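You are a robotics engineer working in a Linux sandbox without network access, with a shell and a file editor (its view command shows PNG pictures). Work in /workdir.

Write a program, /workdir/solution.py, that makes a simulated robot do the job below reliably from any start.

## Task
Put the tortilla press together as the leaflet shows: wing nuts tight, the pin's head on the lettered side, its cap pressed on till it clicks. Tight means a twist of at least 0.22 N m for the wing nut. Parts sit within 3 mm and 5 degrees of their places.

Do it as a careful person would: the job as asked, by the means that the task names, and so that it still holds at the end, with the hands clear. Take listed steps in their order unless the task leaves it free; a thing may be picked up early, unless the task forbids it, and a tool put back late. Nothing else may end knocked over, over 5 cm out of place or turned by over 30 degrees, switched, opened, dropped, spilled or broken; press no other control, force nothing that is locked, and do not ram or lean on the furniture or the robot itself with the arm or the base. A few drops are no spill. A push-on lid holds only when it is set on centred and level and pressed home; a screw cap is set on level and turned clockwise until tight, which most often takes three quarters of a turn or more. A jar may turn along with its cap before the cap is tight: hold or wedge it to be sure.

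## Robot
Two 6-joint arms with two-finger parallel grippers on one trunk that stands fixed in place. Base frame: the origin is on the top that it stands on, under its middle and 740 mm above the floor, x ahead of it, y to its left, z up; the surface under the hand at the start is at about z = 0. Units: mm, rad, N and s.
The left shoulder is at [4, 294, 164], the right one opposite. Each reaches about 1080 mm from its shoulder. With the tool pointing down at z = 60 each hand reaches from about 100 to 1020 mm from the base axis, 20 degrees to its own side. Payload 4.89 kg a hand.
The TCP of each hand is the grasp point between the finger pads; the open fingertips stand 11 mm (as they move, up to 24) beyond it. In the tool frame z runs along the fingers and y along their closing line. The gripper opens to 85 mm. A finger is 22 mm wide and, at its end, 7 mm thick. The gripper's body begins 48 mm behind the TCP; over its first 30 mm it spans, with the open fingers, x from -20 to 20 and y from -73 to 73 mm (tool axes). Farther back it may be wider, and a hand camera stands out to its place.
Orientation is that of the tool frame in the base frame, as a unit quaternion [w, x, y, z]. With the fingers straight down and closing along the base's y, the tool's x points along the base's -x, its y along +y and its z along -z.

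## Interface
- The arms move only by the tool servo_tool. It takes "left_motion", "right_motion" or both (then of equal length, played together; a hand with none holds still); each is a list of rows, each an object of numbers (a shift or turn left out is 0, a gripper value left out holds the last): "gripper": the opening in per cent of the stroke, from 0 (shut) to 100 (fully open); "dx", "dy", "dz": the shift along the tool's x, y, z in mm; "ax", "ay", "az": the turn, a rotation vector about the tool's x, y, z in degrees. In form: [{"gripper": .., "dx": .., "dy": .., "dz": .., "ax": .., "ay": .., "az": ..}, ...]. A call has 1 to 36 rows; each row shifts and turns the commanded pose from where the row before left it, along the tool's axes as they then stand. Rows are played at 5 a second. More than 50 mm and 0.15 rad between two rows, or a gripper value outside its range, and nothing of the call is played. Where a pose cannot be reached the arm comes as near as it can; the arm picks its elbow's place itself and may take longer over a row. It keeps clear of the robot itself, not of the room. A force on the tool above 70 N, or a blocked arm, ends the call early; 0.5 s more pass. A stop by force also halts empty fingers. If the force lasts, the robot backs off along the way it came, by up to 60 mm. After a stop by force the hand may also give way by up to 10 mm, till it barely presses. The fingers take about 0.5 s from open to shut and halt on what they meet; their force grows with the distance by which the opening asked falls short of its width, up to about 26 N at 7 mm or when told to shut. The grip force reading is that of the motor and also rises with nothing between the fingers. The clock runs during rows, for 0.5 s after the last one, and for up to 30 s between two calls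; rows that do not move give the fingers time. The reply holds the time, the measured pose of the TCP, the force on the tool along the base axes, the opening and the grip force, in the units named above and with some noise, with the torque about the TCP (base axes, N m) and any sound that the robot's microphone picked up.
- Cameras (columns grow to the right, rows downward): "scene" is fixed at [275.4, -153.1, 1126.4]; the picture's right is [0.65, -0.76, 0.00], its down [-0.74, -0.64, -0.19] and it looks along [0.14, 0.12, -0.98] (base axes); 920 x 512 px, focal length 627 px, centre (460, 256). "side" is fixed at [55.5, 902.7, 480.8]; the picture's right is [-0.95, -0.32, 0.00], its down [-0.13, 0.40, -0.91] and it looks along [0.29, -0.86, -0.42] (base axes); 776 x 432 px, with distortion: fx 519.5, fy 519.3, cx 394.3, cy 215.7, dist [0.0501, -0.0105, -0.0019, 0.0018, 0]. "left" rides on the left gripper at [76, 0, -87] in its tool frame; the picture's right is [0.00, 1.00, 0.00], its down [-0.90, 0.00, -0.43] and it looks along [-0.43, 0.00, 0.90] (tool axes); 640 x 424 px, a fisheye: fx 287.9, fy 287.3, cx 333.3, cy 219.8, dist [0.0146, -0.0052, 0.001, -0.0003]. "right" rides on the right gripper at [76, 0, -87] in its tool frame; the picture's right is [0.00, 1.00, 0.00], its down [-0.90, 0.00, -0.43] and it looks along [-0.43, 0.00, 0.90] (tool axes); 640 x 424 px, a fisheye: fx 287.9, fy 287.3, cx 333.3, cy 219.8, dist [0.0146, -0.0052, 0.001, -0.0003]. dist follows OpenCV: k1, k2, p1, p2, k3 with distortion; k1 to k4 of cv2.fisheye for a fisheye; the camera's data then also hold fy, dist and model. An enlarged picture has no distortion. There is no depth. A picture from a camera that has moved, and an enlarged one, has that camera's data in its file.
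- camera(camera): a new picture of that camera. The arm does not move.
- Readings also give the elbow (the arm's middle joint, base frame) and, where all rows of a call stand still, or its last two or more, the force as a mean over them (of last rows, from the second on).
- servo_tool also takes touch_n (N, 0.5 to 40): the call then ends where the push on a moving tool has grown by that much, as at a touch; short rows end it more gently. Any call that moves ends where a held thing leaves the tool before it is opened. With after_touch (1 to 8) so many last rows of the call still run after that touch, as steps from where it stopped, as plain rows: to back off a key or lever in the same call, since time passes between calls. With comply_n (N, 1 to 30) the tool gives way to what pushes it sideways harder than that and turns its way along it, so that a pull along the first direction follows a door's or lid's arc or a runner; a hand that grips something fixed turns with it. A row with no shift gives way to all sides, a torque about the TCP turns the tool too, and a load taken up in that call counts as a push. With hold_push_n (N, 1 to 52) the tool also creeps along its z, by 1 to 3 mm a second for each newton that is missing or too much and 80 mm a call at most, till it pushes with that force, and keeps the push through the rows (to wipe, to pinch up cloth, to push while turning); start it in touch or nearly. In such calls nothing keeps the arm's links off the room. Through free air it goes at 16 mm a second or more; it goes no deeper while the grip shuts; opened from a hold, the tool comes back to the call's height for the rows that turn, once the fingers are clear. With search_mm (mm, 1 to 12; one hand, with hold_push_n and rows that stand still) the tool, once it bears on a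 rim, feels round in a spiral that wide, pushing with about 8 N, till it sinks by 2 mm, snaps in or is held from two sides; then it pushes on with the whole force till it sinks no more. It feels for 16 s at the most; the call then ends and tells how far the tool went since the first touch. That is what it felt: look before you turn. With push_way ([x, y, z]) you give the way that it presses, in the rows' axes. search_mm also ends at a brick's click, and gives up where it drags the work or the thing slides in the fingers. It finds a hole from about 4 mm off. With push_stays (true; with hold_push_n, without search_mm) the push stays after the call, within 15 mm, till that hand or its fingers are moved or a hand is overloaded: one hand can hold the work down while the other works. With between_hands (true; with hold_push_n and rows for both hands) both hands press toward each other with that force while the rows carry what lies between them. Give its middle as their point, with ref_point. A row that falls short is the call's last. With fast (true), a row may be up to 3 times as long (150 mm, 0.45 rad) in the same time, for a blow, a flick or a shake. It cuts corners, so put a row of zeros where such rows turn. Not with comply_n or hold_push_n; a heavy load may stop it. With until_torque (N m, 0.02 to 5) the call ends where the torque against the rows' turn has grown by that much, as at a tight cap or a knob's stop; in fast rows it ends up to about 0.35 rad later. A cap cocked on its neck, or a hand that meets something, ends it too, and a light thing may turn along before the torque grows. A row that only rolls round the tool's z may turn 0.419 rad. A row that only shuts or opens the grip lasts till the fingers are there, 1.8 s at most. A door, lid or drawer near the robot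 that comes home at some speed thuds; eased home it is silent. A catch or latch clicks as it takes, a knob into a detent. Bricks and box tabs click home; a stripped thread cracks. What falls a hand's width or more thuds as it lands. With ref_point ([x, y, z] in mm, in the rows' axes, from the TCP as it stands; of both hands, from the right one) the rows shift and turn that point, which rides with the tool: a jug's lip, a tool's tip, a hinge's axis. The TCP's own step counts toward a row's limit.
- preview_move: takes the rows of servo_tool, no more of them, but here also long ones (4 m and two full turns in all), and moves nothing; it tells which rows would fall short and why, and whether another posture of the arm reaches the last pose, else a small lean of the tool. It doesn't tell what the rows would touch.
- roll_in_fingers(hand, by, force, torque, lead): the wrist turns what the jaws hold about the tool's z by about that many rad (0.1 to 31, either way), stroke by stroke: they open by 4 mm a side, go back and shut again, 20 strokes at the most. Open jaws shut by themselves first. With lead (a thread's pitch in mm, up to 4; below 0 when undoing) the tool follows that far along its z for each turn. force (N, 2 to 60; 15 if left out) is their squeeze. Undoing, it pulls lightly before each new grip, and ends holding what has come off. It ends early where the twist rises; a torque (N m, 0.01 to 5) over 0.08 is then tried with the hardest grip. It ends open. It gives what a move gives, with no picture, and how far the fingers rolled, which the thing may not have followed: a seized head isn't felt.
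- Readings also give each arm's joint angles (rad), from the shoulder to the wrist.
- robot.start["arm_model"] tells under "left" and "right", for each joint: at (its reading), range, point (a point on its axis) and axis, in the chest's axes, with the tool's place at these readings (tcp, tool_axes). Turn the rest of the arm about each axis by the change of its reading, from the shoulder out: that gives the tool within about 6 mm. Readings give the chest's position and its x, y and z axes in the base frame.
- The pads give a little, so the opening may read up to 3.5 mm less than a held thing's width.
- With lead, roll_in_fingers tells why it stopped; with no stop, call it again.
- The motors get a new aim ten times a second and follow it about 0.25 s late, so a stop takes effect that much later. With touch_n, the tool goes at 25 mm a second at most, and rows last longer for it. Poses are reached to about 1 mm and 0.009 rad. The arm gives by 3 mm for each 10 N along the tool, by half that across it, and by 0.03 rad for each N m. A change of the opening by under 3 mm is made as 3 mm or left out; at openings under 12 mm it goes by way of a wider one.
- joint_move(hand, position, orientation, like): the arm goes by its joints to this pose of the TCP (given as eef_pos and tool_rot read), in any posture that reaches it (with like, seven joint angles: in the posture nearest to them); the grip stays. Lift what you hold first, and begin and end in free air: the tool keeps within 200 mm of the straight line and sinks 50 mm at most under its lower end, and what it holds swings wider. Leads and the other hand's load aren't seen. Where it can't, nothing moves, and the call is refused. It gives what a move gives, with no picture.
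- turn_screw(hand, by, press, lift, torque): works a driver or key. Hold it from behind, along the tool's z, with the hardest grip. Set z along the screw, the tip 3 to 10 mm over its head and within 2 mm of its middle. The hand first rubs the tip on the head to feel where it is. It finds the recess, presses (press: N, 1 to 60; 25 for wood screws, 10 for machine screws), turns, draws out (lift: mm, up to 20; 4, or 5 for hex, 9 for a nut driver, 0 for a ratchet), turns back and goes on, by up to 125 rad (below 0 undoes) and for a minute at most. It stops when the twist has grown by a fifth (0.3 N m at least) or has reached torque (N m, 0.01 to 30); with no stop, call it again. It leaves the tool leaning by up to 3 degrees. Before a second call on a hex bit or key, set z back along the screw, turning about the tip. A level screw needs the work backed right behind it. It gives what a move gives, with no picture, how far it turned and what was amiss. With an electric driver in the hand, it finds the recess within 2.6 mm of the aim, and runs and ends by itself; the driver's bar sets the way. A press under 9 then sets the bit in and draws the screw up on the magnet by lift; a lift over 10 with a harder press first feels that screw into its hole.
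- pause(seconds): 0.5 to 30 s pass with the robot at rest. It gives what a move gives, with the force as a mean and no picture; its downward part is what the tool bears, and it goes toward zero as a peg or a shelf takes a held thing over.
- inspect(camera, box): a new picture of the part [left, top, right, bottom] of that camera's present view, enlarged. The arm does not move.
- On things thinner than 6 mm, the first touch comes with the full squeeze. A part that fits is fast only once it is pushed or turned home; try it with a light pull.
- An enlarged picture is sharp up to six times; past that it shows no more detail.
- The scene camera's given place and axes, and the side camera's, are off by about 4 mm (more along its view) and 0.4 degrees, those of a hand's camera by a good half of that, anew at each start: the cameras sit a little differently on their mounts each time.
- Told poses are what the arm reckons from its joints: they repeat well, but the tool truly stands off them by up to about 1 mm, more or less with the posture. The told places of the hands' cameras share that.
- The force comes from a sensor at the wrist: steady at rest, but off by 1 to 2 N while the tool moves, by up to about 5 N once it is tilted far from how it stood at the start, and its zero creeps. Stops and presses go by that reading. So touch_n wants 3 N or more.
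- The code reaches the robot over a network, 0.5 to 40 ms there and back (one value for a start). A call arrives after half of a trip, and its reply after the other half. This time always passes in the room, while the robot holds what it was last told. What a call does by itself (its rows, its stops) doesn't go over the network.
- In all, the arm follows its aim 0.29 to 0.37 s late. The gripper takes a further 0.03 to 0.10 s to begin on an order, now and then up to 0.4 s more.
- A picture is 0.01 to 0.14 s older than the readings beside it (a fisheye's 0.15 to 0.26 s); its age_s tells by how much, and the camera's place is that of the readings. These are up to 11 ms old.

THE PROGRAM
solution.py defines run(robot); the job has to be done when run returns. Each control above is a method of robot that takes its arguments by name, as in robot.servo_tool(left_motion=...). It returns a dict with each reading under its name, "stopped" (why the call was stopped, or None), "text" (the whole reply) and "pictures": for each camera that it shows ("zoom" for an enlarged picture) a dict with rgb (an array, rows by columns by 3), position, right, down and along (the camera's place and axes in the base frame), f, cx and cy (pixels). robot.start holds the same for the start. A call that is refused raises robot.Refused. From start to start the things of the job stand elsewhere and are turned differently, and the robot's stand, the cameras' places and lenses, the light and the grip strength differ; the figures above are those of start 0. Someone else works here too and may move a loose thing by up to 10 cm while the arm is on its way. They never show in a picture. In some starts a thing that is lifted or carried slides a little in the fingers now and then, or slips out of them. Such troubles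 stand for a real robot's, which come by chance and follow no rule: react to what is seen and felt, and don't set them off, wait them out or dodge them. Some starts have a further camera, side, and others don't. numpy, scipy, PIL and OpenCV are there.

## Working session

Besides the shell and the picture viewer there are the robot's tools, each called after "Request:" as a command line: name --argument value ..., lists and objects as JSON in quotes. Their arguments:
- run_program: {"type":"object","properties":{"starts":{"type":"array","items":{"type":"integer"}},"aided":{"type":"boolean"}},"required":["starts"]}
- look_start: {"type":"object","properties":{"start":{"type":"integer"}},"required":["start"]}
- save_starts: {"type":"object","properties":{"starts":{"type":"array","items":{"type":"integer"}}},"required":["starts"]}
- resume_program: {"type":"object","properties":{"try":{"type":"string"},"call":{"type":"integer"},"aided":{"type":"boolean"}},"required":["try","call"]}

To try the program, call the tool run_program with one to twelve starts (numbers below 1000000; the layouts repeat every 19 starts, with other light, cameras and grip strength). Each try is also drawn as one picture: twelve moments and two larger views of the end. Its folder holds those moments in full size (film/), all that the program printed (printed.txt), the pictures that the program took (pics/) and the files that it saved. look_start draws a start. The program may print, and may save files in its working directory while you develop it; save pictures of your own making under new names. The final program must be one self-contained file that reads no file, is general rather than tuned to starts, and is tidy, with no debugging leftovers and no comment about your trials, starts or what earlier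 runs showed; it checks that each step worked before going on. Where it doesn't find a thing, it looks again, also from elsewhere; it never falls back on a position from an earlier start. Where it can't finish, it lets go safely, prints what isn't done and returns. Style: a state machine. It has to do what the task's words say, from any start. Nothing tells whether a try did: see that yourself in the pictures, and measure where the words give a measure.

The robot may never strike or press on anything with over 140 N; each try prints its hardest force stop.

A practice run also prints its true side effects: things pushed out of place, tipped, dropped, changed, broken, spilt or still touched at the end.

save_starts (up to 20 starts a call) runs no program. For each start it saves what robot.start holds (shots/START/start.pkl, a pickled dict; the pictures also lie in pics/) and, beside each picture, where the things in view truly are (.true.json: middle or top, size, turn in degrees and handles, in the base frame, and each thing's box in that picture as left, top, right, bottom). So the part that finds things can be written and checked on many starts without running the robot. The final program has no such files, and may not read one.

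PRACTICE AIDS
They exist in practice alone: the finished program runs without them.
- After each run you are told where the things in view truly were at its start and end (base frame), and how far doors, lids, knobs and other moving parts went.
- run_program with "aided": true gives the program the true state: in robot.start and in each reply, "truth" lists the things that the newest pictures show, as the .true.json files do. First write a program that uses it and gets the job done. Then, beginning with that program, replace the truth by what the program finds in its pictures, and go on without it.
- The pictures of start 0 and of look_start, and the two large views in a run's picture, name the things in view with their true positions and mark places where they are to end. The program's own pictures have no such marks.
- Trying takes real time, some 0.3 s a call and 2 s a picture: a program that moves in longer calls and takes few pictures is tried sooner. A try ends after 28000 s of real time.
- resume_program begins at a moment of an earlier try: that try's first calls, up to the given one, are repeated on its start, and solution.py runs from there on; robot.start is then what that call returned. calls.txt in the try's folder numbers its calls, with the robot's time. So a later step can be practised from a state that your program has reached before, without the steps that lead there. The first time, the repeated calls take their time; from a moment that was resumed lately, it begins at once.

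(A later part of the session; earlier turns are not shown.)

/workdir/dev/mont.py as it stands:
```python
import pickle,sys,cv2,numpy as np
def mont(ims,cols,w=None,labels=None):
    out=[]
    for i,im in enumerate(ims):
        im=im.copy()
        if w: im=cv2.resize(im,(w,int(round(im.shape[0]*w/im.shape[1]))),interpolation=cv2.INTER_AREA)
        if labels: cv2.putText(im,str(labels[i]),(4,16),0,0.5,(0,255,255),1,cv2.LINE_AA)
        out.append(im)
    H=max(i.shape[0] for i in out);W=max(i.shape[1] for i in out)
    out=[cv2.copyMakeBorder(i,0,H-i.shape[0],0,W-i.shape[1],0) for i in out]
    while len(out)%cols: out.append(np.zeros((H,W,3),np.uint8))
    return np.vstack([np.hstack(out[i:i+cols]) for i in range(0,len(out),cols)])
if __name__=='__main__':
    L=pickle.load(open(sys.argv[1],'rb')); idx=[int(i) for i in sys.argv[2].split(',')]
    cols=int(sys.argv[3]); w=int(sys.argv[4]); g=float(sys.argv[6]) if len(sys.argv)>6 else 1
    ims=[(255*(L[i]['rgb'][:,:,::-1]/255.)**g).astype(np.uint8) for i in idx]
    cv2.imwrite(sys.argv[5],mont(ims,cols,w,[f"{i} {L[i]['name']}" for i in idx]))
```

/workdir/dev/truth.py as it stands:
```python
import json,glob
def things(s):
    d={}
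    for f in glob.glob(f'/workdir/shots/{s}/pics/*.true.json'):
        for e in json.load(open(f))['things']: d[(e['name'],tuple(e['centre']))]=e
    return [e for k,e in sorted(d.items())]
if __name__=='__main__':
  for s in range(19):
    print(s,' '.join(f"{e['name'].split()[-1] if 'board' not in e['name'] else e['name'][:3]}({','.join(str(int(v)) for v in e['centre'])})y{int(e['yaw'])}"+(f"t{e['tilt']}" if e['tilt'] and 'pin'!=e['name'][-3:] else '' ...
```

```bash
cd /workdir; cat src/h_find.py
```

```text
# ---------------------------------------------------------------- finding the large things

MAP_STEP = 2.0
MAP_X, MAP_Y = np.arange(40, 700, MAP_STEP), np.arange(-700, 660, MAP_STEP)
TEAL = np.array([-0.36, 0.04])
BOARDS = ("plate board", "fittings board")
PAPER = np.array([0.09, 0.09])
# For each: the size and middle of its top face, and the heights at which that may lie.
FACES = {
    "base": ((300, 190), (0, 0, 23), (23,)),
    "plate": ((185, 180), (-117.5, 0, 17), (27, 17)),
    "plate board": ((290, 280), (0, 0, 9), (9,)),
    "fittings board": ((220, 240), (0, 0, 9), (9,)),
    "lever": ((256, 22), (122, 0, 12), (34, 24, 29)),
}


def table_edge(picture, eye, outward, across):
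    """How far the wood of the table reaches outward, in a wide picture; None where no edge shows."""
    steps = np.arange(450, 850, 4.0)
    pixels = fisheye_pixels(picture, carry(inverse(eye), steps[:, None, None] * outward + across))
    strip = cv2.remap(tones(picture["rgb"], 0.7), pixels.astype(np.float32) - 0.5, None, cv2.INTER_LINEAR)
    fall = np.convolve(np.percentile(strip[..., 1], 60, axis=1), np.repeat([-0.2, 0.2], 5), "valid")
    return float(steps[fall.argmax() + 4] + 2) if fall.max() > 0.06 else None


def on_map(view, image, height):
    """An image of this view laid out on the table's map; zero where the view has nothing."""
    pixels = view.project(np.stack(np.broadcast_arrays(MAP_X[:, None], MAP_Y, height), -1))
    return cv2.remap(image.astype(np.float32), pixels.astype(np.float32), None, cv2.INTER_LINEAR)


def open_ground(view, room, through, overhang=-20):
    """Where the view shows the table, or things of the kinds that are looked through."""
    x, y = (MAP_X[0], room.front - 12), (room.right + 20, room.right + TABLE_WIDTH + overhang)
    mask = (view.silhouette([box(x, y, (0, 25))], frame()) > view.robot_mask).astype(np.uint8)
    for thing in room.things:
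        margin = 16 if thing.kind == "leaflet" else 3.5
        first = FLATS[thing.kind] if thing.kind in through else 0
        mask &= 1 - view.silhouette(thing.shape.solids[first:], thing.pose, margin)
    mask[:4], mask[-4:], mask[:, :4], mask[:, -4:] = 0, 0, 0, 0
    return mask


def blend(views, images, masks, height):
    """The mean on the map of the views' images, each where its mask holds."""
    weights = [on_map(view, mask, height)[..., None] > 0.99 for view, mask in zip(views, masks)]
    total = sum(np.atleast_3d(on_map(view, image, height)) * weight
                for view, image, weight in zip(views, images, weights))
    return (total / np.maximum(sum(weights), 1)).astype(np.float32)


def edge_lean(view, height):
    """For each cell of the map, twice the direction across its edge, as a vector that grows with the contrast."""
    image = on_map(view, view.tones, height)
    gx, gy = cv2.Sobel(image, -1, 0, 1, scale=1 / 8), cv2.Sobel(image, -1, 1, 0, scale=1 / 8)
    xx, xy, yy = (gx * gx).sum(2), (gx * gy).sum(2), (gy * gy).sum(2)
    return np.dstack([xx - yy, 2 * xy]) / (xx + yy + 0.012 ** 2)[..., None]


def rectangles(views, masks, size, height, count):
    """The likeliest places of a level rectangle at this height: (x, y, yaw), best first."""
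    weights = [on_map(view, mask, height)[..., None] > 0.99 for view, mask in zip(views, masks)]
    lean = sum(edge_lean(view, height) * weight for view, weight in zip(views, weights)) / np.maximum(sum(weights), 1)
    lean = cv2.GaussianBlur(lean.astype(np.float32), (0, 0), 0.8)
    cells = np.array(lean.shape[:2])
    length, width = (round(edge / MAP_STEP / 2) for edge in size)
    found = []
    for yaw in np.arange(0, 180, 2.0):
        axes = turn(Z, yaw)[:2, :2]
        extent = (np.abs(axes.T) @ cells).astype(int)
        origin = cells / 2 - axes @ extent / 2
        turned = cv2.warpAffine(lean @ turn(Z, 2 * yaw)[:2, 0].astype(np.float32),
                                np.column_stack([axes[::-1, ::-1], origin[::-1]]), tuple(extent[::-1]),
                                flags=cv2.INTER_LINEAR | cv2.WARP_INVERSE_MAP)
        ends = cv2.blur(np.maximum(turned, 0), (2 * width + 1, 1))
        sides = cv2.blur(np.maximum(-turned, 0), (1, 2 * length + 1))
        score = sum(np.roll(np.sqrt(np.abs(edge)), side * step, axis) for side in SIDES
                    for edge, step, axis in ((ends, length, 0), (sides, width, 1)))
        for _ in range(3):
            best, cell = cv2.minMaxLoc(score)[1::2]
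            cv2.circle(score, cell, 5, 0, -1)
            found.append((best, *((origin + axes @ cell[::-1]) * MAP_STEP + (MAP_X[0], MAP_Y[0])), yaw))
    places = []
    for _, x, y, yaw in sorted(found, reverse=True):
        if all(np.hypot(x - a, y - b) > 9 or abs((yaw - c + 90) % 180 - 90) > 5 for a, b, c in places):
            places.append((x, y, yaw))
    return places[:count]


def colour_fit(kind, pose, views):
    """How well the colours suit: the boards are teal up to their edges, the parts are wooden."""
    size, middle, _ = FACES[kind]

    def shares(grow):
        corners = np.array([(1, 1), (-1, 1), (-1, -1), (1, -1), (1, 1)]) * (np.divide(size, 2) + grow)
        ring = np.vstack([np.linspace(a, b, 15) for a, b in zip(corners, corners[1:])])
        seen = np.vstack([view.colours(carry(pose, lift_outline(ring, 2, 1) + middle)) for view in views])
        return np.sum([seen[:, 1] < -0.1, seen[:, 1] + seen[:, 2] > 0.27], 1) / (len(seen) + 1)

    teal, wooden = shares(-7)
    return teal * (1 - shares(8)[0]) if kind in BOARDS else wooden


def fit_large(kind, pose, views, reaches=(6, 4, 2.5, 1.5), thing=None, fallen=False):
    shape = SHAPES[kind]
    spread = ((8, 8, 8, 5, 5, 4) if fallen else (8, 8, 0.3, 2, 0.3, 4) if kind == "lever"
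              else (8, 8, 0.01 if kind in BOARDS else 0.3, 0.02, 0.02, 4))
    return refine([(shape, view) for view in views], pose, pose @ shift(*shape.centre), spread, reaches, thing)


def show_room(views, room):
    for view in views:
        view.mind(room.things)


def still_there(thing, views, least):
    pose = fit_large(thing.kind, thing.pose, views, thing=thing)
    return gap(pose, thing.pose)[0] < 8 and support(thing.shape, pose, views, thing, 1.5) > least


def allowed(kind, point, ruled_out):
    """Ruled out are pairs of a kind and a point where a close look did not bear it out."""
    return all(kind != other or np.linalg.norm((point - spot)[:2]) > 20 for other, spot in ruled_out)


def find_flat(kind, views, room, ruled_out, fallen=False):
    """The best pose of a large thing with a flat top, and how well the pictures bear it out.

    A fallen thing may lie aslant, and on the press.
    """
    size, middle, heights = FACES[kind]
    show_room(views, room)
    masks = [open_ground(view, room, FLATS if fallen else BOARDS, 40) for view in views]
    leans = [turn(Y, degrees) for degrees in ((0, 13, -13) if fallen else (0,))]
    fits, loose = [(0.0, frame())], [thing for thing in room.things if thing.kind not in BOARDS]
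    for height in range(36, 110, 14) if fallen else heights:
        for x, y, yaw in rectangles(views, masks, size, height, 5):
            if not allowed(kind, np.array([x, y, 0]), ruled_out) or (kind in BOARDS and room.height((x, y), loose)):
                continue
            for flip, lean in product(range(0, 360, 90 if abs(size[0] - size[1]) <= 10 else 180), leans):
                pose = shift(x, y, height) @ turn(Z, yaw + flip) @ lean @ shift(*np.negative(middle))
                pose = fit_large(kind, pose, views, fallen=fallen)
                fits.append((support(SHAPES[kind], pose, views, slack=1.5) * colour_fit(kind, pose, views), pose))
    return max(fits, key=lambda fit: fit[0])


def find_leaflet(views, room):
    """The leaflet's pose from the edge where its paper meets the table, and how well that shows."""
    show_room(views, room)
    colours = blend(views, [view.tones[..., 1:] for view in views],
                    [open_ground(view, room, BOARDS) for view in views], 3)
    teal = colours[colours[..., 0] < -0.2]
    cast = np.median(teal, 0) - TEAL if len(teal) > 500 else 0
    paper = (np.linalg.norm(colours - cast - PAPER, axis=2) < 0.1) & colours.any(2)
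    paper = cv2.morphologyEx(paper.astype(np.uint8), cv2.MORPH_OPEN, np.ones((3, 3), np.uint8))
    count, labels, stats, _ = cv2.connectedComponentsWithStats(
        cv2.morphologyEx(paper, cv2.MORPH_CLOSE, np.ones((7, 7), np.uint8)))
    if count < 2:
        return 0.0, frame()
    cells = np.argwhere(labels == 1 + stats[1:, cv2.CC_STAT_AREA].argmax()) * MAP_STEP + (MAP_X[0], MAP_Y[0])
    fits = []
    for yaw in np.arange(-40, 41, 2.0):
        local = cells @ turn(Z, yaw)[:2, :2]
        foot = np.percentile(local[:, 0], 1)
        along = local[local[:, 0] < foot + 12, 1]
        fits.append((len(along), turn(Z, yaw) @ shift(foot, np.mean(np.percentile(along, (1, 99))))))
    pose = fit_large("leaflet", max(fits, key=lambda fit: fit[0])[1], views, (12, 8, 5, 3, 2))
    return support(SHAPES["leaflet"], pose, views, slack=3), pose


# ---------------------------------------------------------------- finding the small things

WANTED = {"block": 2, "washer": 2, "nut": 2, "pin": 1, "cap": 1}
HOLDERS = [("washer", (-60, 20, 19)), ("washer", (0, 20, 19)), ("pin", (65, 11, 21))]
# The share of its edges that a close picture of a thing shows at the least.
SURE = {"block": 0.7, "washer": 0.75, "nut": 0.58, "pin": 0.58, "cap": 0.65, "plate": 0.5, "lever": 0.5}
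# The ways a thing may lie, as (roll, pitch, step of the yaw, range of the yaw); the usual ones first.
LIES = {
    "block": ([(0, 0, 8, 360), (90, 0, 8, 360), (-90, 0, 8, 360), (180, 0, 8, 360)],
              [(roll, pitch, 8, 360) for roll in (0, 90, -90) for pitch in (15, -15)]
              + [(roll, 0, 8, 360) for roll in (25, -25)] + [(0, 90, 12, 360), (0, -90, 12, 360)]),
    "washer": ([(0, 0, 360, 360)], [(25, 0, 45, 360), (50, 0, 30, 360), (70, 0, 20, 360), (90, 0, 8, 180)]),
    "nut": ([(0, 0, 10, 180), (114, 0, 10, 360)],
            [(roll, pitch, 12, 360) for roll, pitch in ((0, 22), (0, 50), (25, 0), (55, 0), (85, 0), (145, 0),
                                                        (180, 0), (110, 22), (110, -22), (30, 30), (-30, 30))]),
    "pin": ([(90, 0, 3, 360), (96, 0, 3, 360)], [(80, 0, 3, 360), (104, 0, 3, 360), (0, 0, 360, 360)]),
    "cap": ([(0, 0, 360, 360), (180, 0, 360, 360), (90, 0, 15, 360)], [(35, 0, 30, 360), (65, 0, 20, 360),
                                                                      (115, 0, 20, 360), (145, 0, 30, 360)]),
}


# All the ways, more coarsely, for a thing that has fallen onto others.
TUMBLES = {"block": list(product(range(0, 360, 20), range(-60, 61, 20), [20], [360])),
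           "nut": list(product(range(0, 181, 20), range(-80, 81, 20), [20], [360])),
           "washer": list(product(range(0, 91, 15), [0], [20], [360])),
           "pin": list(product(range(55, 140, 7), [0], [5], [360])),
           "cap": list(product(range(0, 181, 20), [0], [20], [360]))}


def strange_edges(view, room):
    """The edges in each direction that no known thing accounts for, and where the view can tell."""
    mask = open_ground(view, room, FLATS)
    for corner in np.reshape(room.floors(), (-1, 3)):
        cv2.circle(mask, view.project(corner).astype(int), round(7.5 * view.scale(corner)), 0, -1)
    contrast = view.edges[0] * mask
    return view.strength(contrast) * contrast / (contrast + 0.04), mask


def strange_spots(views, room):
    """The map of places where unaccounted edges cross, as they do all round a small part."""
    crossings, masks = [], []
    for view in views:
        edges, mask = strange_edges(view, room)
        gathered = np.array([cv2.GaussianBlur(image, (0, 0), 6 * view.focal / view.pose[2, 3]) for image in edges])
        crossings.append(np.minimum(gathered, np.roll(gathered, DIRECTIONS // 2, 0)).mean(0))
        masks.append(cv2.dilate(mask, np.ones((17, 17), np.uint8)))
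    heights = np.full((len(MAP_X), len(MAP_Y)), 14.0)
    for floor in sorted(room.floors(), key=lambda floor: floor[0, 2]):
        cells = np.round((floor[:, :2] - (MAP_X[0], MAP_Y[0])) / MAP_STEP).astype(np.int32)
        cv2.fillConvexPoly(heights, cells[:, ::-1].copy(), floor[0, 2] + 7)
    return blend(views, crossings, masks, heights)[..., 0]


def fit_small(kind, pose, views, reaches, thing=None, spread=(3, 3, 3, 10, 10, 10)):
    shape = SHAPES[kind]
    return refine([(shape, view) for view in views], pose, frame(carry(pose, shape.centre)), spread, reaches, thing)


def identify(kind, lies, views, point, reach, grid, thing=None, tries=5):
    """Fits of a small thing that lies within reach of the point: (support, pose), best first."""
    shape = SHAPES[kind]
    poses = [moved(turn(Z, yaw) @ turn(Y, pitch) @ turn(X, roll) @ shift(*-shape.centre), point)
             for roll, pitch, step, whole in lies for yaw in range(0, whole, step)]
    fits = [fit_small(kind, pose, views, grid * np.array([2.5, 1.8, 1.2, 0.8]), thing)
            for pose in slide(shape, poses, views, reach, thing, grid)[:tries]]
    return sorted(((support(shape, pose, views, thing, 0.45 * grid), pose) for pose in fits), key=lambda fit: -fit[0])


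def redness(kind, pose, views):
    corners = SHAPES[kind].solids[0].corners
    points = carry(pose, (corners + corners.mean(0)) / 2)
    seen = np.vstack([view.colours(points) for view in views])
    return float(np.median(seen[:, 1])) if len(seen) else 0.0


def name_spot(kinds, views, room, point):
    """The kind of thing that best accounts for the edges at a point: (merit, kind, pose)."""
    views = [view for view in views if view.contains(view.project(point))]
    show_room(views, room)
    strange = [strange_edges(view, room)[0].max(0) * view.silhouette([lathe([(20, -1), (20, 1)])], frame(point))
               for view in views]
    options = []
    for kind in kinds:
        shape = SHAPES[kind]
        share, pose = identify(kind, LIES[kind][0], views, point, (shape.radius, shape.radius, 8), 1.6, tries=3)[0]
        inside = sum(np.sum(edges * view.silhouette(shape.solids, pose, 2.5)) for edges, view in zip(strange, views))
        covered = inside / (1e-6 + sum(np.sum(edges) for edges in strange))
        red = redness(kind, pose, views)
        suits = red > 0.6 if kind == "cap" else 0.15 < red < 1.0 if kind == "block" else red < 0.6
        options.append((share * covered ** 0.5 * (1 if suits else 0.4), kind, pose))
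    return max(options, key=lambda option: option[0])


def missing_small(room):
    return [kind for kind, count in WANTED.items() if len(room.all(kind)) < count]


def find_small(views, room, ruled_out):
    """Add the small things that the room lacks: those on their holders, then those that lie about."""
    def kinds_at(point):
        return [kind for kind in missing_small(room) if allowed(kind, point, ruled_out)]

    board = room.first("fittings board")
    show_room(views, room)
    for kind, holder in HOLDERS if board else ():
        point = carry(board.pose, holder)
        if kind in kinds_at(point) and all(np.linalg.norm(thing.middle - point) > 12 for thing in room.all(kind)):
            share, pose = identify(kind, LIES[kind][0], views, point, (8, 8, 3), 1.6, tries=3)[0]
            if share > 0.75 * SURE[kind]:
                room.things.append(Thing(kind, pose))
    tried = []
    while missing_small(room) and len(tried) < 14:
        spots = strange_spots(views, room)
        for cell in tried:
            cv2.circle(spots, cell, 8, 0, -1)
        tried.append(cv2.minMaxLoc(spots)[3])
        point = np.array([MAP_X[tried[-1][1]], MAP_Y[tried[-1][0]], 0])
        point[2] = room.height(point) + 9
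        if kinds_at(point):
            merit, kind, pose = name_spot(kinds_at(point), views, room, point)
            if merit > 0.3:
                room.things.append(Thing(kind, pose))
```

```bash
cd /workdir; cat src/l_job.py
```

```text
# ---------------------------------------------------------------- the job

PARKED = {"left": upright((346, 420, 450)), "right": upright((346, -380, 450))}
STATIONS = {"right": (-200, 0, -380), "left": (220, 420)}
STATION_SHIFTS = ((0, 0, 0), (50, 75, 0), (-40, -70, -30))
FIXTURES = ("base", "leaflet", *BOARDS)
LARGE = ("base", "plate", *BOARDS, "leaflet", "lever")
LARGE_SUPPORT = 0.35
PLACE_MM, PLACE_DEGREES = 2.8, 4.8
MOST_SETBACKS, MOST_MISSES, MOST_STAGINGS = 12, 3, 8


class Job:
    """The state machine. Each state is a method that returns the next one, or None at the end."""

    def __init__(self, robot):
        self.robot, self.room = robot, Room()
        self.arms = [Arm(robot, name, self.room) for name in PARKED]
        self.arms[0].partner, self.arms[1].partner = self.arms[::-1]
        self.places = press_places()
        self.place = self.thing = self.plan = self.twin = None
        self.sights, self.ruled_out, self.strikes, self.dropped = [], [], Counter(), set()
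        self.ready = self.staging = False
        self.surveys = self.setbacks = self.misses = self.stagings = 0

    def run(self):
        state = self.get_ready
        while state:
            try:
                state = state()
            except (Trouble, self.robot.Refused) as trouble:
                print(f"setback: {trouble}")
                self.setbacks += 1
                if self.plan:
                    self.strikes[self.plan.arm, self.plan.grip] += 1 if isinstance(trouble, Mishap) else 2
                state = (self.recover if self.setbacks <= MOST_SETBACKS
                         else self.give_up if self.setbacks == MOST_SETBACKS + 1 else self.report)

    # What the states share

    @property
    def base(self):
        return self.room.first("base")

    @property
    def way(self):
        return self.base.pose[:3, :3] @ self.place.way

    @property
    def placed(self):
        return [place.thing for place in self.places if place.thing]

    def goal(self, back):
        """The tool pose that has the load so far back from its place, along its way in."""
        return moved(self.base.pose @ self.place.pose @ self.twin @ inverse(self.plan.arm.hold), -back * self.way)

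    def move_base(self, pose):
        change = pose @ inverse(self.base.pose)
        for thing in self.placed + [self.base]:
            thing.pose = change @ thing.pose

    def park(self, arm):
        pose = arm.free_near(PARKED[arm.name])
        if gap(arm.pose, pose)[0] > 10:
            arm.travel(pose)

    def use(self, arm):
        self.park(arm.partner)
        return arm

    def arm_near(self, thing):
        for arm in sorted(self.arms, key=lambda arm: np.linalg.norm(arm.linkage.foot[:2] - thing.middle[:2])):
            if viewpoint(self.use(arm), thing.middle, 160, Z, 0, arm.joints, thing) is not None:
                return arm
        raise Trouble(f"neither hand has a sight of the {thing.kind}")

    def holds(self, thing):
        """The pairs of an arm and a grip for the thing, less those that have led to a trouble or two mishaps."""
        return [hold for hold in product(self.arms, GRIPS[thing.kind]) if self.strikes[hold] < 2]

    def neighbours(self, thing, distance):
        return [other for other in self.room.things if other.kind in WANTED and other not in (thing, *self.placed)
                and thing.shape.distance(carry(inverse(thing.pose), [other.middle]), other.shape.radius) < distance]

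    def take_sights(self, arm, near):
        """Look at the landmark of the place from two sides."""
        self.sights = []
        for point in carry(self.base.pose, self.place.sights):
            if abs(self.way[2]) > 0.5:
                self.sights += look_twice(arm, point, 90, near)
            else:
                self.sights += [look(arm, point, 90, Z - slope * self.way, near=near) for slope in (0.15, 1.0)]

    def relocate_base(self, views):
        pose = locate_base(self.base, self.place, views)
        if pose is None:
            raise Trouble("the base is not where it was seen")
        self.move_base(pose)

    def goals(self, place):
        return [self.base.pose @ place.pose @ twin for twin in place.twins]

    def suit_hold(self, arm):
        """Where the load has slid in the fingers, choose anew how the hand stands at the place."""
        plan, kind = self.plan, self.thing.kind
        distance, degrees = gap(inverse(plan.put.part) @ plan.put.tool @ arm.hold, frame())
        if distance > 1.5 or degrees > 2.5:
            grip = Grip(inverse(arm.hold), plan.grip.point, plan.grip.width, 0.0)
            worth_retaking = kind == "washer" and degrees > 6 and self.setbacks < 2
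            stance = fit_for_placing(kind, grip) and not worth_retaking and best_stance(
                arm, grip, self.goals(self.place), rate_placing(self.place, self.room, self.thing), 60)
            if not stance:
                raise Mishap(f"the {kind} has slid too far in the fingers")
            plan.put, self.twin = stance, inverse(self.base.pose @ self.place.pose) @ stance.part

    def count_miss(self):
        self.misses += 1
        if self.misses >= MOST_MISSES:
            raise Trouble(f"the {self.place.name} does not go in")

    def sits_right(self, pose):
        distance, degrees = misplacement(self.place, self.base, pose)
        return distance < PLACE_MM and degrees < PLACE_DEGREES

    # Finding the things

    def get_ready(self):
        left, right = self.arms
        self.room.things[:] = [Thing("unseen", frame())]
        reach = beads(np.vstack([left.body(), right.body()]))
        self.park(left)
        right.travel(upright((346, STATIONS["right"][0], 450)))
        for arm in self.arms:
            if calibrate(arm) < 0.5:
                arm.travel(arm.free_near(moved(arm.pose, STATION_SHIFTS[2])))
                calibrate(arm)
        picture = self.robot.camera(camera="right")["pictures"]["right"]
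        # Where the table shows no edge, a wall may stand just beyond the room that the arms took up.
        self.room.right = -(table_edge(picture, right.eye(), -Y, np.arange(200, 660, 8.0)[:, None] * X)
                            or np.max(reach[:, 3] - reach[:, 1]) + 60)
        self.room.front = (table_edge(picture, right.eye(), X, np.arange(-560, -240, 6.0)[:, None] * Y)
                           or np.max(reach[:, 3] + reach[:, 0]) + 30)
        self.ready = True
        return self.survey

    def survey(self):
        room, views = self.room, []
        # A further survey looks from other spots.
        shifts = islice(cycle(STATION_SHIFTS if self.surveys else STATION_SHIFTS[:1]), self.surveys, None)
        for arm in self.arms[::-1]:
            self.use(arm).open()
            for y in STATIONS[arm.name]:
                arm.travel(arm.free_near(moved(upright((346, y, 450)), next(shifts))))
                views.append(arm.picture((203, 0, 463, 258)))
        self.surveys += 1
        small = [thing for thing in room.things if thing.kind in WANTED and thing not in self.placed + [self.thing]]
        room.things[:] = [thing for thing in room.things if thing in self.placed or thing.kind in LARGE]
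        for kind in LARGE:
            known = room.first(kind)
            if known in self.placed or (known and allowed(kind, known.middle, self.ruled_out)
                                        and still_there(known, views, LARGE_SUPPORT)):
                continue
            room.things[:] = [thing for thing in room.things if thing is not known]
            share, pose = find_leaflet(views, room) if kind == "leaflet" else find_flat(kind, views, room, self.ruled_out)
            if kind in self.dropped:
                share, pose = max((share, pose), find_flat(kind, views, room, self.ruled_out, fallen=True),
                                  key=lambda fit: fit[0])
            if known and kind in FIXTURES:
                room.things.append(known)
                if share > LARGE_SUPPORT and kind == "base":
                    self.move_base(pose)
                elif share > LARGE_SUPPORT:
                    known.pose = pose
            elif share > LARGE_SUPPORT:
                room.things.append(Thing(kind, pose))
        show_room(views, room)
        room.things += [Thing(thing.kind, thing.pose) for thing in small
                        if still_there(thing, views, 0.75 * SURE[thing.kind])]
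        find_small(views, room, self.ruled_out)
        if self.surveys < len(STATION_SHIFTS) and not all(map(room.first, FIXTURES)):
            return self.survey
        return self.choose

    # Bringing a part to the press

    def choose(self):
        self.plan = None
        self.place = next((place for place in self.places if not place.thing), None)
        if self.place is None:
            return self.finish
        loose = [thing for thing in self.room.all(self.place.kind) if thing not in self.placed]
        if not loose or not self.base:
            self.ruled_out.clear()
            raise Trouble(f"the {self.place.kind if self.base else 'base'} was not found")
        loose = [thing for thing in loose if self.room.height(thing.middle, [thing]) > BASE_TOP - 5] or loose
        self.thing = loose[self.setbacks // 2 % len(loose)]
        return self.inspect

    def inspect(self):
        thing = self.thing
        self.ruled_out.append((thing.kind, thing.middle))
        arm = self.arm_near(thing)
        arm.open()
        if examine(arm, thing) < SURE[thing.kind]:
            raise Trouble(f"a close look does not show the {thing.kind}")
        self.ruled_out.pop()
        if thing.kind not in ("nut", "cap") and self.sits_right(thing.pose):
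            return self.tick_off
        for other in self.neighbours(thing, 25) if thing.kind in WANTED else []:
            if not other.examined:
                examine(arm, other)
        return self.make_plan

    def make_plan(self):
        """Plan the part's way to its place; failing that, to a handier spot, or a neighbour's out of the way."""
        for arm in self.arms:
            self.park(arm)
        thing, place = self.thing, self.place
        self.plan = plan_move(thing, [hold for hold in self.holds(thing) if fit_for_placing(thing.kind, hold[1])],
                              lies_of(thing), rate_taking, self.goals(place), rate_placing(place, self.room, thing))
        self.staging = self.plan is None
        if not self.staging:
            return self.sight_place
        self.stagings += 1
        for other in [thing] + self.neighbours(thing, 40) if self.stagings <= MOST_STAGINGS else []:
            self.plan = plan_rest(self.arms, self.holds(other), other)
            if self.plan:
                self.thing = other
                return self.pick
        return self.draw_out

    def draw_out(self):
        self.strikes.clear()
        way = self.thing.kind in WANTED and self.stagings <= MOST_STAGINGS and plan_drag(self.arms, self.thing)
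        if not way:
            raise Trouble(f"no way to take the {self.thing.kind}")
        drag(self.thing, *way)
        return self.choose

    def sight_place(self):
        arm = self.plan.arm
        self.twin = inverse(self.base.pose @ self.place.pose) @ self.plan.put.part
        arm.open()
        self.take_sights(arm, arm.linkage.solve(self.plan.put.tool))
        self.relocate_base(self.sights)
        return self.pick

    def pick(self):
        take(self.plan.arm, self.thing, self.plan.grip, self.plan.take)
        if self.staging:
            return self.stage
        self.misses, self.plan.arm.clicked = 0, False
        self.suit_hold(self.plan.arm)
        return self.align

    def stage(self):
        set_down(self.plan.arm, self.plan.put)
        self.strikes.clear()
        return self.choose

    def align(self):
        arm, place = self.plan.arm, self.place
        arm.travel(self.goal(place.entry + place.hover))
        measure_hold(arm, self.plan.grip)
        self.suit_hold(arm)
        if gap(arm.pose, self.goal(place.entry + place.hover))[1] > 6:
            self.count_miss()
            return self.align
        views = [arm.zoom(point, 50) for point in carry(self.base.pose, place.sights)]
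        self.relocate_base(self.sights + views)
        return self.back_pin if place.kind == "cap" else self.insert

    def back_pin(self):
        arm = self.plan.arm
        tool = backing(arm.partner, self.room.first("pin"), [self.goal(-5), arm.pose])[1]
        if tool is None:
            raise Trouble("the other hand has no room to back the pin")
        arm.partner.shut()
        arm.partner.travel(moved(tool, 12 * self.way))
        arm.partner.tare()
        if abs(lower(arm.partner, tool, -self.way, 3.5, 8)) > 7:
            raise Trouble("the other hand did not meet the pin's head")
        return self.insert

    def insert(self):
        arm, place = self.plan.arm, self.place
        arm.settle(self.goal(place.entry + 3), carry(arm.hold, place.key), self.way)
        arm.tare()
        short = lower(arm, self.goal(0), self.way, 4 if place.kind in ("washer", "nut", "cap") else 7, 1.5)
        if short > place.slack and place.kind not in ("plate", "lever"):
            short = feel_round(arm, self.goal(0), self.way)
        if short > place.slack and not (place.kind == "cap" and arm.clicked):
            return self.back_out
        return {"nut": self.screw, "cap": self.press}.get(place.kind, self.let_go)

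    def back_out(self):
        arm, place = self.plan.arm, self.place
        arm.glide(moved(arm.pose, self.way * shortfall(arm, self.goal(place.entry + place.hover), self.way)), 5)
        if place.kind == "cap":
            arm.partner.glide(moved(arm.partner.pose, 12 * self.way), 4)
        self.count_miss()
        if self.thing.kind in WANTED:
            self.take_sights(self.use(arm), arm.joints)
            self.relocate_base(self.sights)
        return self.align

    def screw(self):
        arm, seat = self.plan.arm, (self.base.pose @ self.place.pose)[:3, 3]
        if not start_thread(arm):
            return self.back_out
        tight = screw_down(arm, seat)
        self.thing.pose = frame(seat) @ turn(Z, heading(arm.pose[:3, 0]))
        release(arm, STROKE_OPENING)
        return self.tick_off if tight else self.finish

    def press(self):
        arm = self.plan.arm
        if not press_together(arm, self.goal(0), self.way):
            return self.back_out
        arm.load = None
        arm.open(self.plan.put.opening)
        # The pin has some play along its axis: slide its head home.
        arm.partner.feel(-4 * self.way, 3.5, 1.0)
        arm.partner.glide(moved(arm.partner.pose, 12 * self.way), 4)
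        return self.let_go

    def let_go(self):
        release(self.plan.arm, self.plan.put.opening)
        self.thing.pose = self.base.pose @ self.place.pose @ self.twin
        return self.verify

    def verify(self):
        arm, place, thing = self.use(self.plan.arm), self.place, self.thing
        arm.open()
        self.take_sights(arm, arm.joints)
        pose = locate_base(self.base, place, self.sights)
        if pose is not None:
            self.move_base(pose)
        thing.pose = self.base.pose @ place.pose @ self.twin
        share, pose = best_fit(thing, [thing.pose], self.sights, (3, 3, 0), (3, 3, 0.7, 1, 1, 5))
        if share > SURE[thing.kind] - 0.1 and self.sits_right(pose):
            thing.pose = pose
            return self.tick_off
        if examine(arm, thing) < SURE[thing.kind]:
            raise Trouble(f"the {place.name} is not at its place")
        if self.sits_right(thing.pose):
            return self.tick_off
        self.setbacks += 1
        return self.make_plan if self.setbacks < MOST_SETBACKS and place.kind not in ("pin", "cap") else self.finish

    def tick_off(self):
        self.place.thing = self.thing
        self.setbacks = self.stagings = 0
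        self.ruled_out, self.strikes = [], Counter()
        return self.choose

    # Ending a step that went wrong, and the job

    def recover(self):
        """Draw an empty hand away from the things, and put back what a hand holds."""
        for arm in sorted(self.arms, key=lambda arm: bool(arm.load)):
            if arm.load:
                set_down(self.use(arm), self.plan.take)
            elif self.room.thing_distance(arm.hand(arm.pose)) < MARGINS[3]:
                release(arm)
        if self.setbacks >= MOST_SETBACKS:
            return self.finish
        if self.plan and self.thing not in self.room.things:
            self.dropped.add(self.thing.kind)
            # What slipped out over its place may have fallen into it.
            over = gap(self.thing.pose, self.base.pose @ self.place.pose)[0] < 70
            if over and not self.staging and self.place.kind != "cap":
                self.room.things.append(self.thing)
                return self.verify
        return self.survey if self.ready else self.get_ready

    def give_up(self):
        """Set down what a hand holds right where it is."""
        for arm in self.arms:
            if arm.load:
                lowest = carry(arm.load.pose, arm.load.shape.corners)[:, 2].min()
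                lower(arm, moved(arm.pose, -lowest * Z), -Z, 3.5, 2.0)
                release(arm)
        return self.finish

    def finish(self):
        self.setbacks = max(self.setbacks, MOST_SETBACKS)
        for arm in self.arms:
            self.park(arm)
        return self.report

    def report(self):
        for place in self.places:
            if not place.thing:
                print(f"not done: the {place.name}")
        return None


def run(robot):
    Job(robot).run()
```

```bash
cd /workdir; cat dev/t48.py; echo ------; cat dev/t50.py; echo -----; cat dev/lib.py; echo ----; cat dev/par.sh
```

```text
# replay of surveys that follow a drop:  cases() -> (run, calls, kind)
from lib import *
import re
cv2.setNumThreads(1)
def true_pose(e):
    kind=KIND.get(e['name'],e['name']); return kind,np.array(e['centre'],float),e.get('tilt'),e.get('yaw')
def cases(pat='03[58]_start*'):
    out=[]
    for d in sorted(glob.glob('/workdir/runs/'+pat)):
        d=os.path.basename(d); S=survey_calls(d); kind=None; k=0
        for l in open(f'/workdir/runs/{d}/trace.txt'):
            m=re.match(r'setback: the (\w+) slipped',l)
            if m: kind=m.group(1); k=0
            if l.startswith('tick_off'): kind=None
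            if l.startswith('survey') and kind:
                n=int(l.split()[2]); s=[s for s in S if s[0]>n][0]
                if k<2 or (d.endswith('1029') and n>330 and k<8): out.append((d,s,kind))
                k+=1
    return out
def replay(d,calls,kind):
    D=runlog(d); job=state(d,calls[0]); views=[view_at(D,n) for n in calls]
    snaps=[e['snap'] for e in D['log'] if e['what']=='snap' and e['snap']['n']<=calls[0]]
    T={}
    for c in D['calls']:
        if c[0] in calls and c[3].get('truth'):
            t=c[3]['truth']
            for e in (t['things'] if isinstance(t,dict) else t): T[e['name'],tuple(np.round(e['centre']))]=true_pose(e)
    true=[t for t in T.values() if t[0]==kind and all(np.linalg.norm(p.middle-t[1])>6 for p in job.placed if p.kind==kind)]
    loose=[t for t in job.room.all(kind) if t not in job.placed]
    gone=[t for t in loose if all(np.linalg.norm(t.middle-e[1])>8 for e in true)]
    for t in gone: job.room.things.remove(t)
    true=[e for e in true if all(np.linalg.norm(t.middle-e[1])>8 for t in loose)] or true
    job.thing=None; job.dropped={kind}; job.surveys=5
    return job,views,true
def do_survey(job,views):
    it=iter(views)
    for a in job.arms: a.travel=a.open=lambda *x:None; a.free_near=lambda p:p; a.picture=lambda box:next(it)
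    job.park=lambda a:None; job.survey()
if __name__=='__main__':
    for d,calls,kind in [c for c in cases(os.environ.get("PAT","03[58]_start*")) if c[2] in os.environ.get("KINDS","block nut washer pin cap")][int(sys.argv[1])::2]:
        job,views,true=replay(d,calls,kind); t0=time.time(); do_survey(job,views)
        found=[t.middle for t in job.room.all(kind) if t not in job.placed]
        miss=[min([np.linalg.norm(f-e[1]) for f in found],default=999) for e in true]
        print(d,calls[0],kind,[(e[1].round().tolist(),e[2] and round(e[2])) for e in true],'miss',np.round(miss),'' if max(miss,default=0)<10 else f'<<< {np.round(found).tolist()}',f'{time.time()-t0:.0f}s',flush=True)
------
import t48,lib
from t48 import *
def probe(views,room,ruled_out):
    show_room(views,room); spots=strange_spots(views,room); out=[]
    for k in range(8):
        _,val,_,cell=cv2.minMaxLoc(spots); cv2.circle(spots,cell,8,0,-1)
        point=np.array([MAP_X[cell[1]],MAP_Y[cell[0]],0]); point[2]=room.height(point)+9
        merit,kind,pose=name_spot([KINDNOW],views,room,point)
        d=min(np.linalg.norm((carry(pose,SHAPES[kind].centre)-e[1])[:2]) for e in TRUE)
        out.append(f"{'*' if d<13 else ''}{val*100:.1f}/{merit:.2f}{'p' if point[2]>25 else ''}")
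    print(NAME,' '.join(out),flush=True)
lib.find_small=probe
for d,calls,kind in [c for c in cases(os.environ.get("PAT","03[58]_start*")) if c[2] in WANTED][int(sys.argv[1])::2]:
    job,views,TRUE=replay(d,calls,kind); KINDNOW=kind; NAME=f'{d[9:]} {calls[0]} {kind}'; do_survey(job,views)
-----
import glob,pickle,json,sys,os,time
sys.path.insert(0,'/workdir/dev')
exec(compile(''.join(open(f).read() for f in sorted(glob.glob('/workdir/src/*.py'))),'all','exec'))
from mont import mont
def start(s): return pickle.load(open(f'/workdir/shots/{s}/start.pkl','rb'))
def campose(p):
    R=np.column_stack([p['right'],p['down'],p['along']]); u,_,v=np.linalg.svd(R); return frame(p['position'],u@v)
def draw(view,items,g=.7):
    im=np.ascontiguousarray((255*(view.rgb[:,:,::-1]/255.)**g).astype(np.uint8))
    for it in items:
        shape,pose=it[:2]; thing=it[2] if len(it)>2 else None
        for u in view.outline(shape,pose,thing)[1]: cv2.circle(im,tuple(int(v) for v in u*16),14,(0,255,0),-1,cv2.LINE_AA,4)
    return im
from truth import things
def ortho_p(p,x0=-200,x1=850,y0=-850,y1=750,res=3,z=0):
    xs=np.arange(x1,x0,-res);ys=np.arange(y1,y0,-res)
    P=np.stack(np.broadcast_arrays(xs[:,None],ys[None,:],z),-1).astype(float)
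    c=carry(inverse(campose(p)),P.reshape(-1,3))
    if p.get('model','')=='fisheye' or (p.get('dist') is not None and len(p['dist'])==4):
        r=np.hypot(c[:,0],c[:,1]);th=np.arctan2(r,c[:,2]);k=p['dist']
        td=th*(1+k[0]*th**2+k[1]*th**4+k[2]*th**6+k[3]*th**8)
        u=c[:,:2]*(td/np.maximum(r,1e-9))[:,None]*(p['f'],p['fy'])+(p['cx'],p['cy'])
    else: u=c[:,:2]/np.maximum(c[:,2:],1)*p['f']+(p['cx'],p['cy'])
    u=(u-.5).reshape(len(xs),len(ys),2).astype(np.float32)
    return cv2.remap(np.ascontiguousarray(p['rgb'][:,:,::-1]),u[...,0],u[...,1],cv2.INTER_LINEAR)
def runlog(d):
    D=pickle.load(open(f'/workdir/runs/{d}/log.pkl','rb')); D['dir']=d; return D
def png(d,call):
    return np.ascontiguousarray(cv2.imread(pngs(d)[call])[:,:,::-1])
@lru_cache(None)
def pngs(d):
    fs=sorted((f for f in glob.glob(f'/workdir/runs/{d}/pics/*.png') if not os.path.basename(f).startswith('000')),key=lambda f:int(os.path.basename(f).split('_')[0]))
    cs=[c[0] for c in runlog(d)['calls'] if c[1] in('inspect','camera')]
    return dict(zip(cs[::-1],fs[::-1]))
def unpack(d,v,width=85):
    if 'in_hand' in v: return View(dict(rgb=png(d,v['call']),f=v['f'],cx=v['c'][0],cy=v['c'][1]),v['pose'],[(None,jaws(v['width'])[0],v['tool'])]+[(None,SHAPES[k],p) for k,p in v['in_hand']],v['capsules'])
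    return View(dict(rgb=png(d,v['call']),f=v['f'],cx=v['c'][0],cy=v['c'][1]),v['pose'],[(None,jaws(width)[0],v['tool'])],[])
def gam(rgb,g=.7): return np.ascontiguousarray((255*(rgb[:,:,::-1]/255.)**g).astype(np.uint8))
DATA={int(d.split('start')[1]):os.path.basename(d) for d in glob.glob('/workdir/runs/00[79]_start*')}
def surveys(d):
    D=runlog(d); out=[]; st=D['start']; Ls={h:Linkage(st['arm_model'][h],np.array(st['chest position'])) for h in('left','right')}
    for e in D['log']:
        if e['what']=='survey':
            v=unpack(d,e['view'])
            r=[c[3] for c in D['calls'] if c[0]<e['view']['call'] and c[1]=='servo_tool'][-1]
            v.capsules=np.vstack([MAST]+[Ls[h].capsules(np.delete(r[h+'_joint angles'],2))[0][:4] for h in Ls]); out.append(v)
    return out
KIND={'press base':'base','top plate':'plate','press lever':'lever','lever pin':'pin','bearing block':'block','pin cap':'cap','wing nut':'nut','press leaflet':'leaflet'}
def truths(d,kind):
    return [e for l in runlog(d)['log'] if l['what']=='truth' for e in l['things'] if KIND.get(e['name'],e['name'])==kind]
def wides(d):
    return [(dict(e['pic'],rgb=png(d,e['pic']['call'])),e['pose']) for e in runlog(d)['log'] if e['what']=='wide']

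def camera_pose(picture):
    axes = np.column_stack([picture["right"], picture["down"], picture["along"]])
    return frame(picture["position"], Rotation.from_matrix(axes).as_matrix())



def state(d,call):
    """Job with the room of the last snapshot before the call, fits applied, and the arms as read then."""
    D=runlog(d); snap=[e['snap'] for e in D['log'] if e['what']=='snap' and e['snap']['n']<=call][-1]
    class R:
        start={**D['start'],**snap['start']}; Refused=KeyError
    job=Job(R)
    for k,p,e in snap['things']: job.room.things.append(Thing(k,p)); job.room.things[-1].examined=e
    job.room.front,job.room.right=snap['walls']
    for p,i in zip(job.places,snap['places']): p.thing=None if i is None else job.room.things[i]
    job.place=next((p for p in job.places if not p.thing),None)
    for a,m in zip(job.arms,snap['mounts']): a.mount=m
    r=[c[3] for c in D['calls'] if c[0]<=call and c[1]=='servo_tool'][-1]
    for a in job.arms: a.note(r)
    for e in D['log']:
        if e['what']=='fit' and snap['n']<e['n']<=call and e['q']>.5:
            t=min(job.room.all(e['kind']),key=lambda t:np.linalg.norm(t.pose[:3,3]-e['before'][:3,3]))
            if e['kind']=='base': job.move_base(e['pose'])
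            else: t.pose=e['pose']; job.thing=t
    return job
OWN_MARGIN,PARTNER_MARGIN,WALL_MARGIN,THING_MARGIN=MARGINS
def why(arm,joints,width=None):
    capsules,tool=arm.linkage.capsules(joints); hand=arm.hand(tool,width); whole=np.vstack([beads(capsules[2:]),hand])
    return dict(own=round(separation(np.vstack([beads(capsules[5:]),hand]),capsules[:3])-OWN_MARGIN),own2=round(separation(hand,capsules[4:6])+12-OWN_MARGIN),
      mast=round(separation(whole,MAST)-PARTNER_MARGIN),partner=round(separation(whole,arm.partner.body())-PARTNER_MARGIN),wall=round(arm.room.wall_distance(whole)-WALL_MARGIN),
      thing=min((round(t.distance(whole)-THING_MARGIN),t.kind) for t in arm.room.things if t is not arm.load))
np.set_printoptions(precision=2,suppress=True,linewidth=200)
def view_at(d,n,job=None):
    D=runlog(d) if isinstance(d,str) else d; d=D['dir']
    snap=[e['snap'] for e in D['log'] if e['what']=='snap'][0]
    c=[c for c in D['calls'] if c[0]==n][0]; h=c[2]['camera']
    class R: start={**D['start'],**snap['start']}
    job=Job(R); r=[c[3] for c in D['calls'] if c[0]<=n and c[1]=='servo_tool'][-1]
    for a,m in zip(job.arms,snap['mounts']): a.mount=m; a.note(r)
    arm=job.arms[h=='right']; j=json.load(open(pngs(d)[n][:-3]+'json')); pic=dict(j,rgb=png(d,n))
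    R.inspect=staticmethod(lambda **k: dict(pictures=dict(zoom=pic)))
    return arm.picture(c[2]['box'])
def survey_calls(d):
    cs=[c[0] for c in runlog(d)['calls'] if c[1]=='inspect' and list(c[2]['box'])==[203,0,463,258]]
    return [cs[i:i+5] for i in range(0,len(cs),5)]
----
#!/bin/bash
export OMP_NUM_THREADS=1 OPENBLAS_NUM_THREADS=1; cd /workdir/dev
python3 $1 ${2:-0,1,2,3,4,5,6,7,8} > /tmp/a.txt 2>&1 &  python3 $1 ${3:-9,10,11,12,13,14,15,16,18} > /tmp/b.txt 2>&1; wait; cat /tmp/a.txt /tmp/b.txt
```

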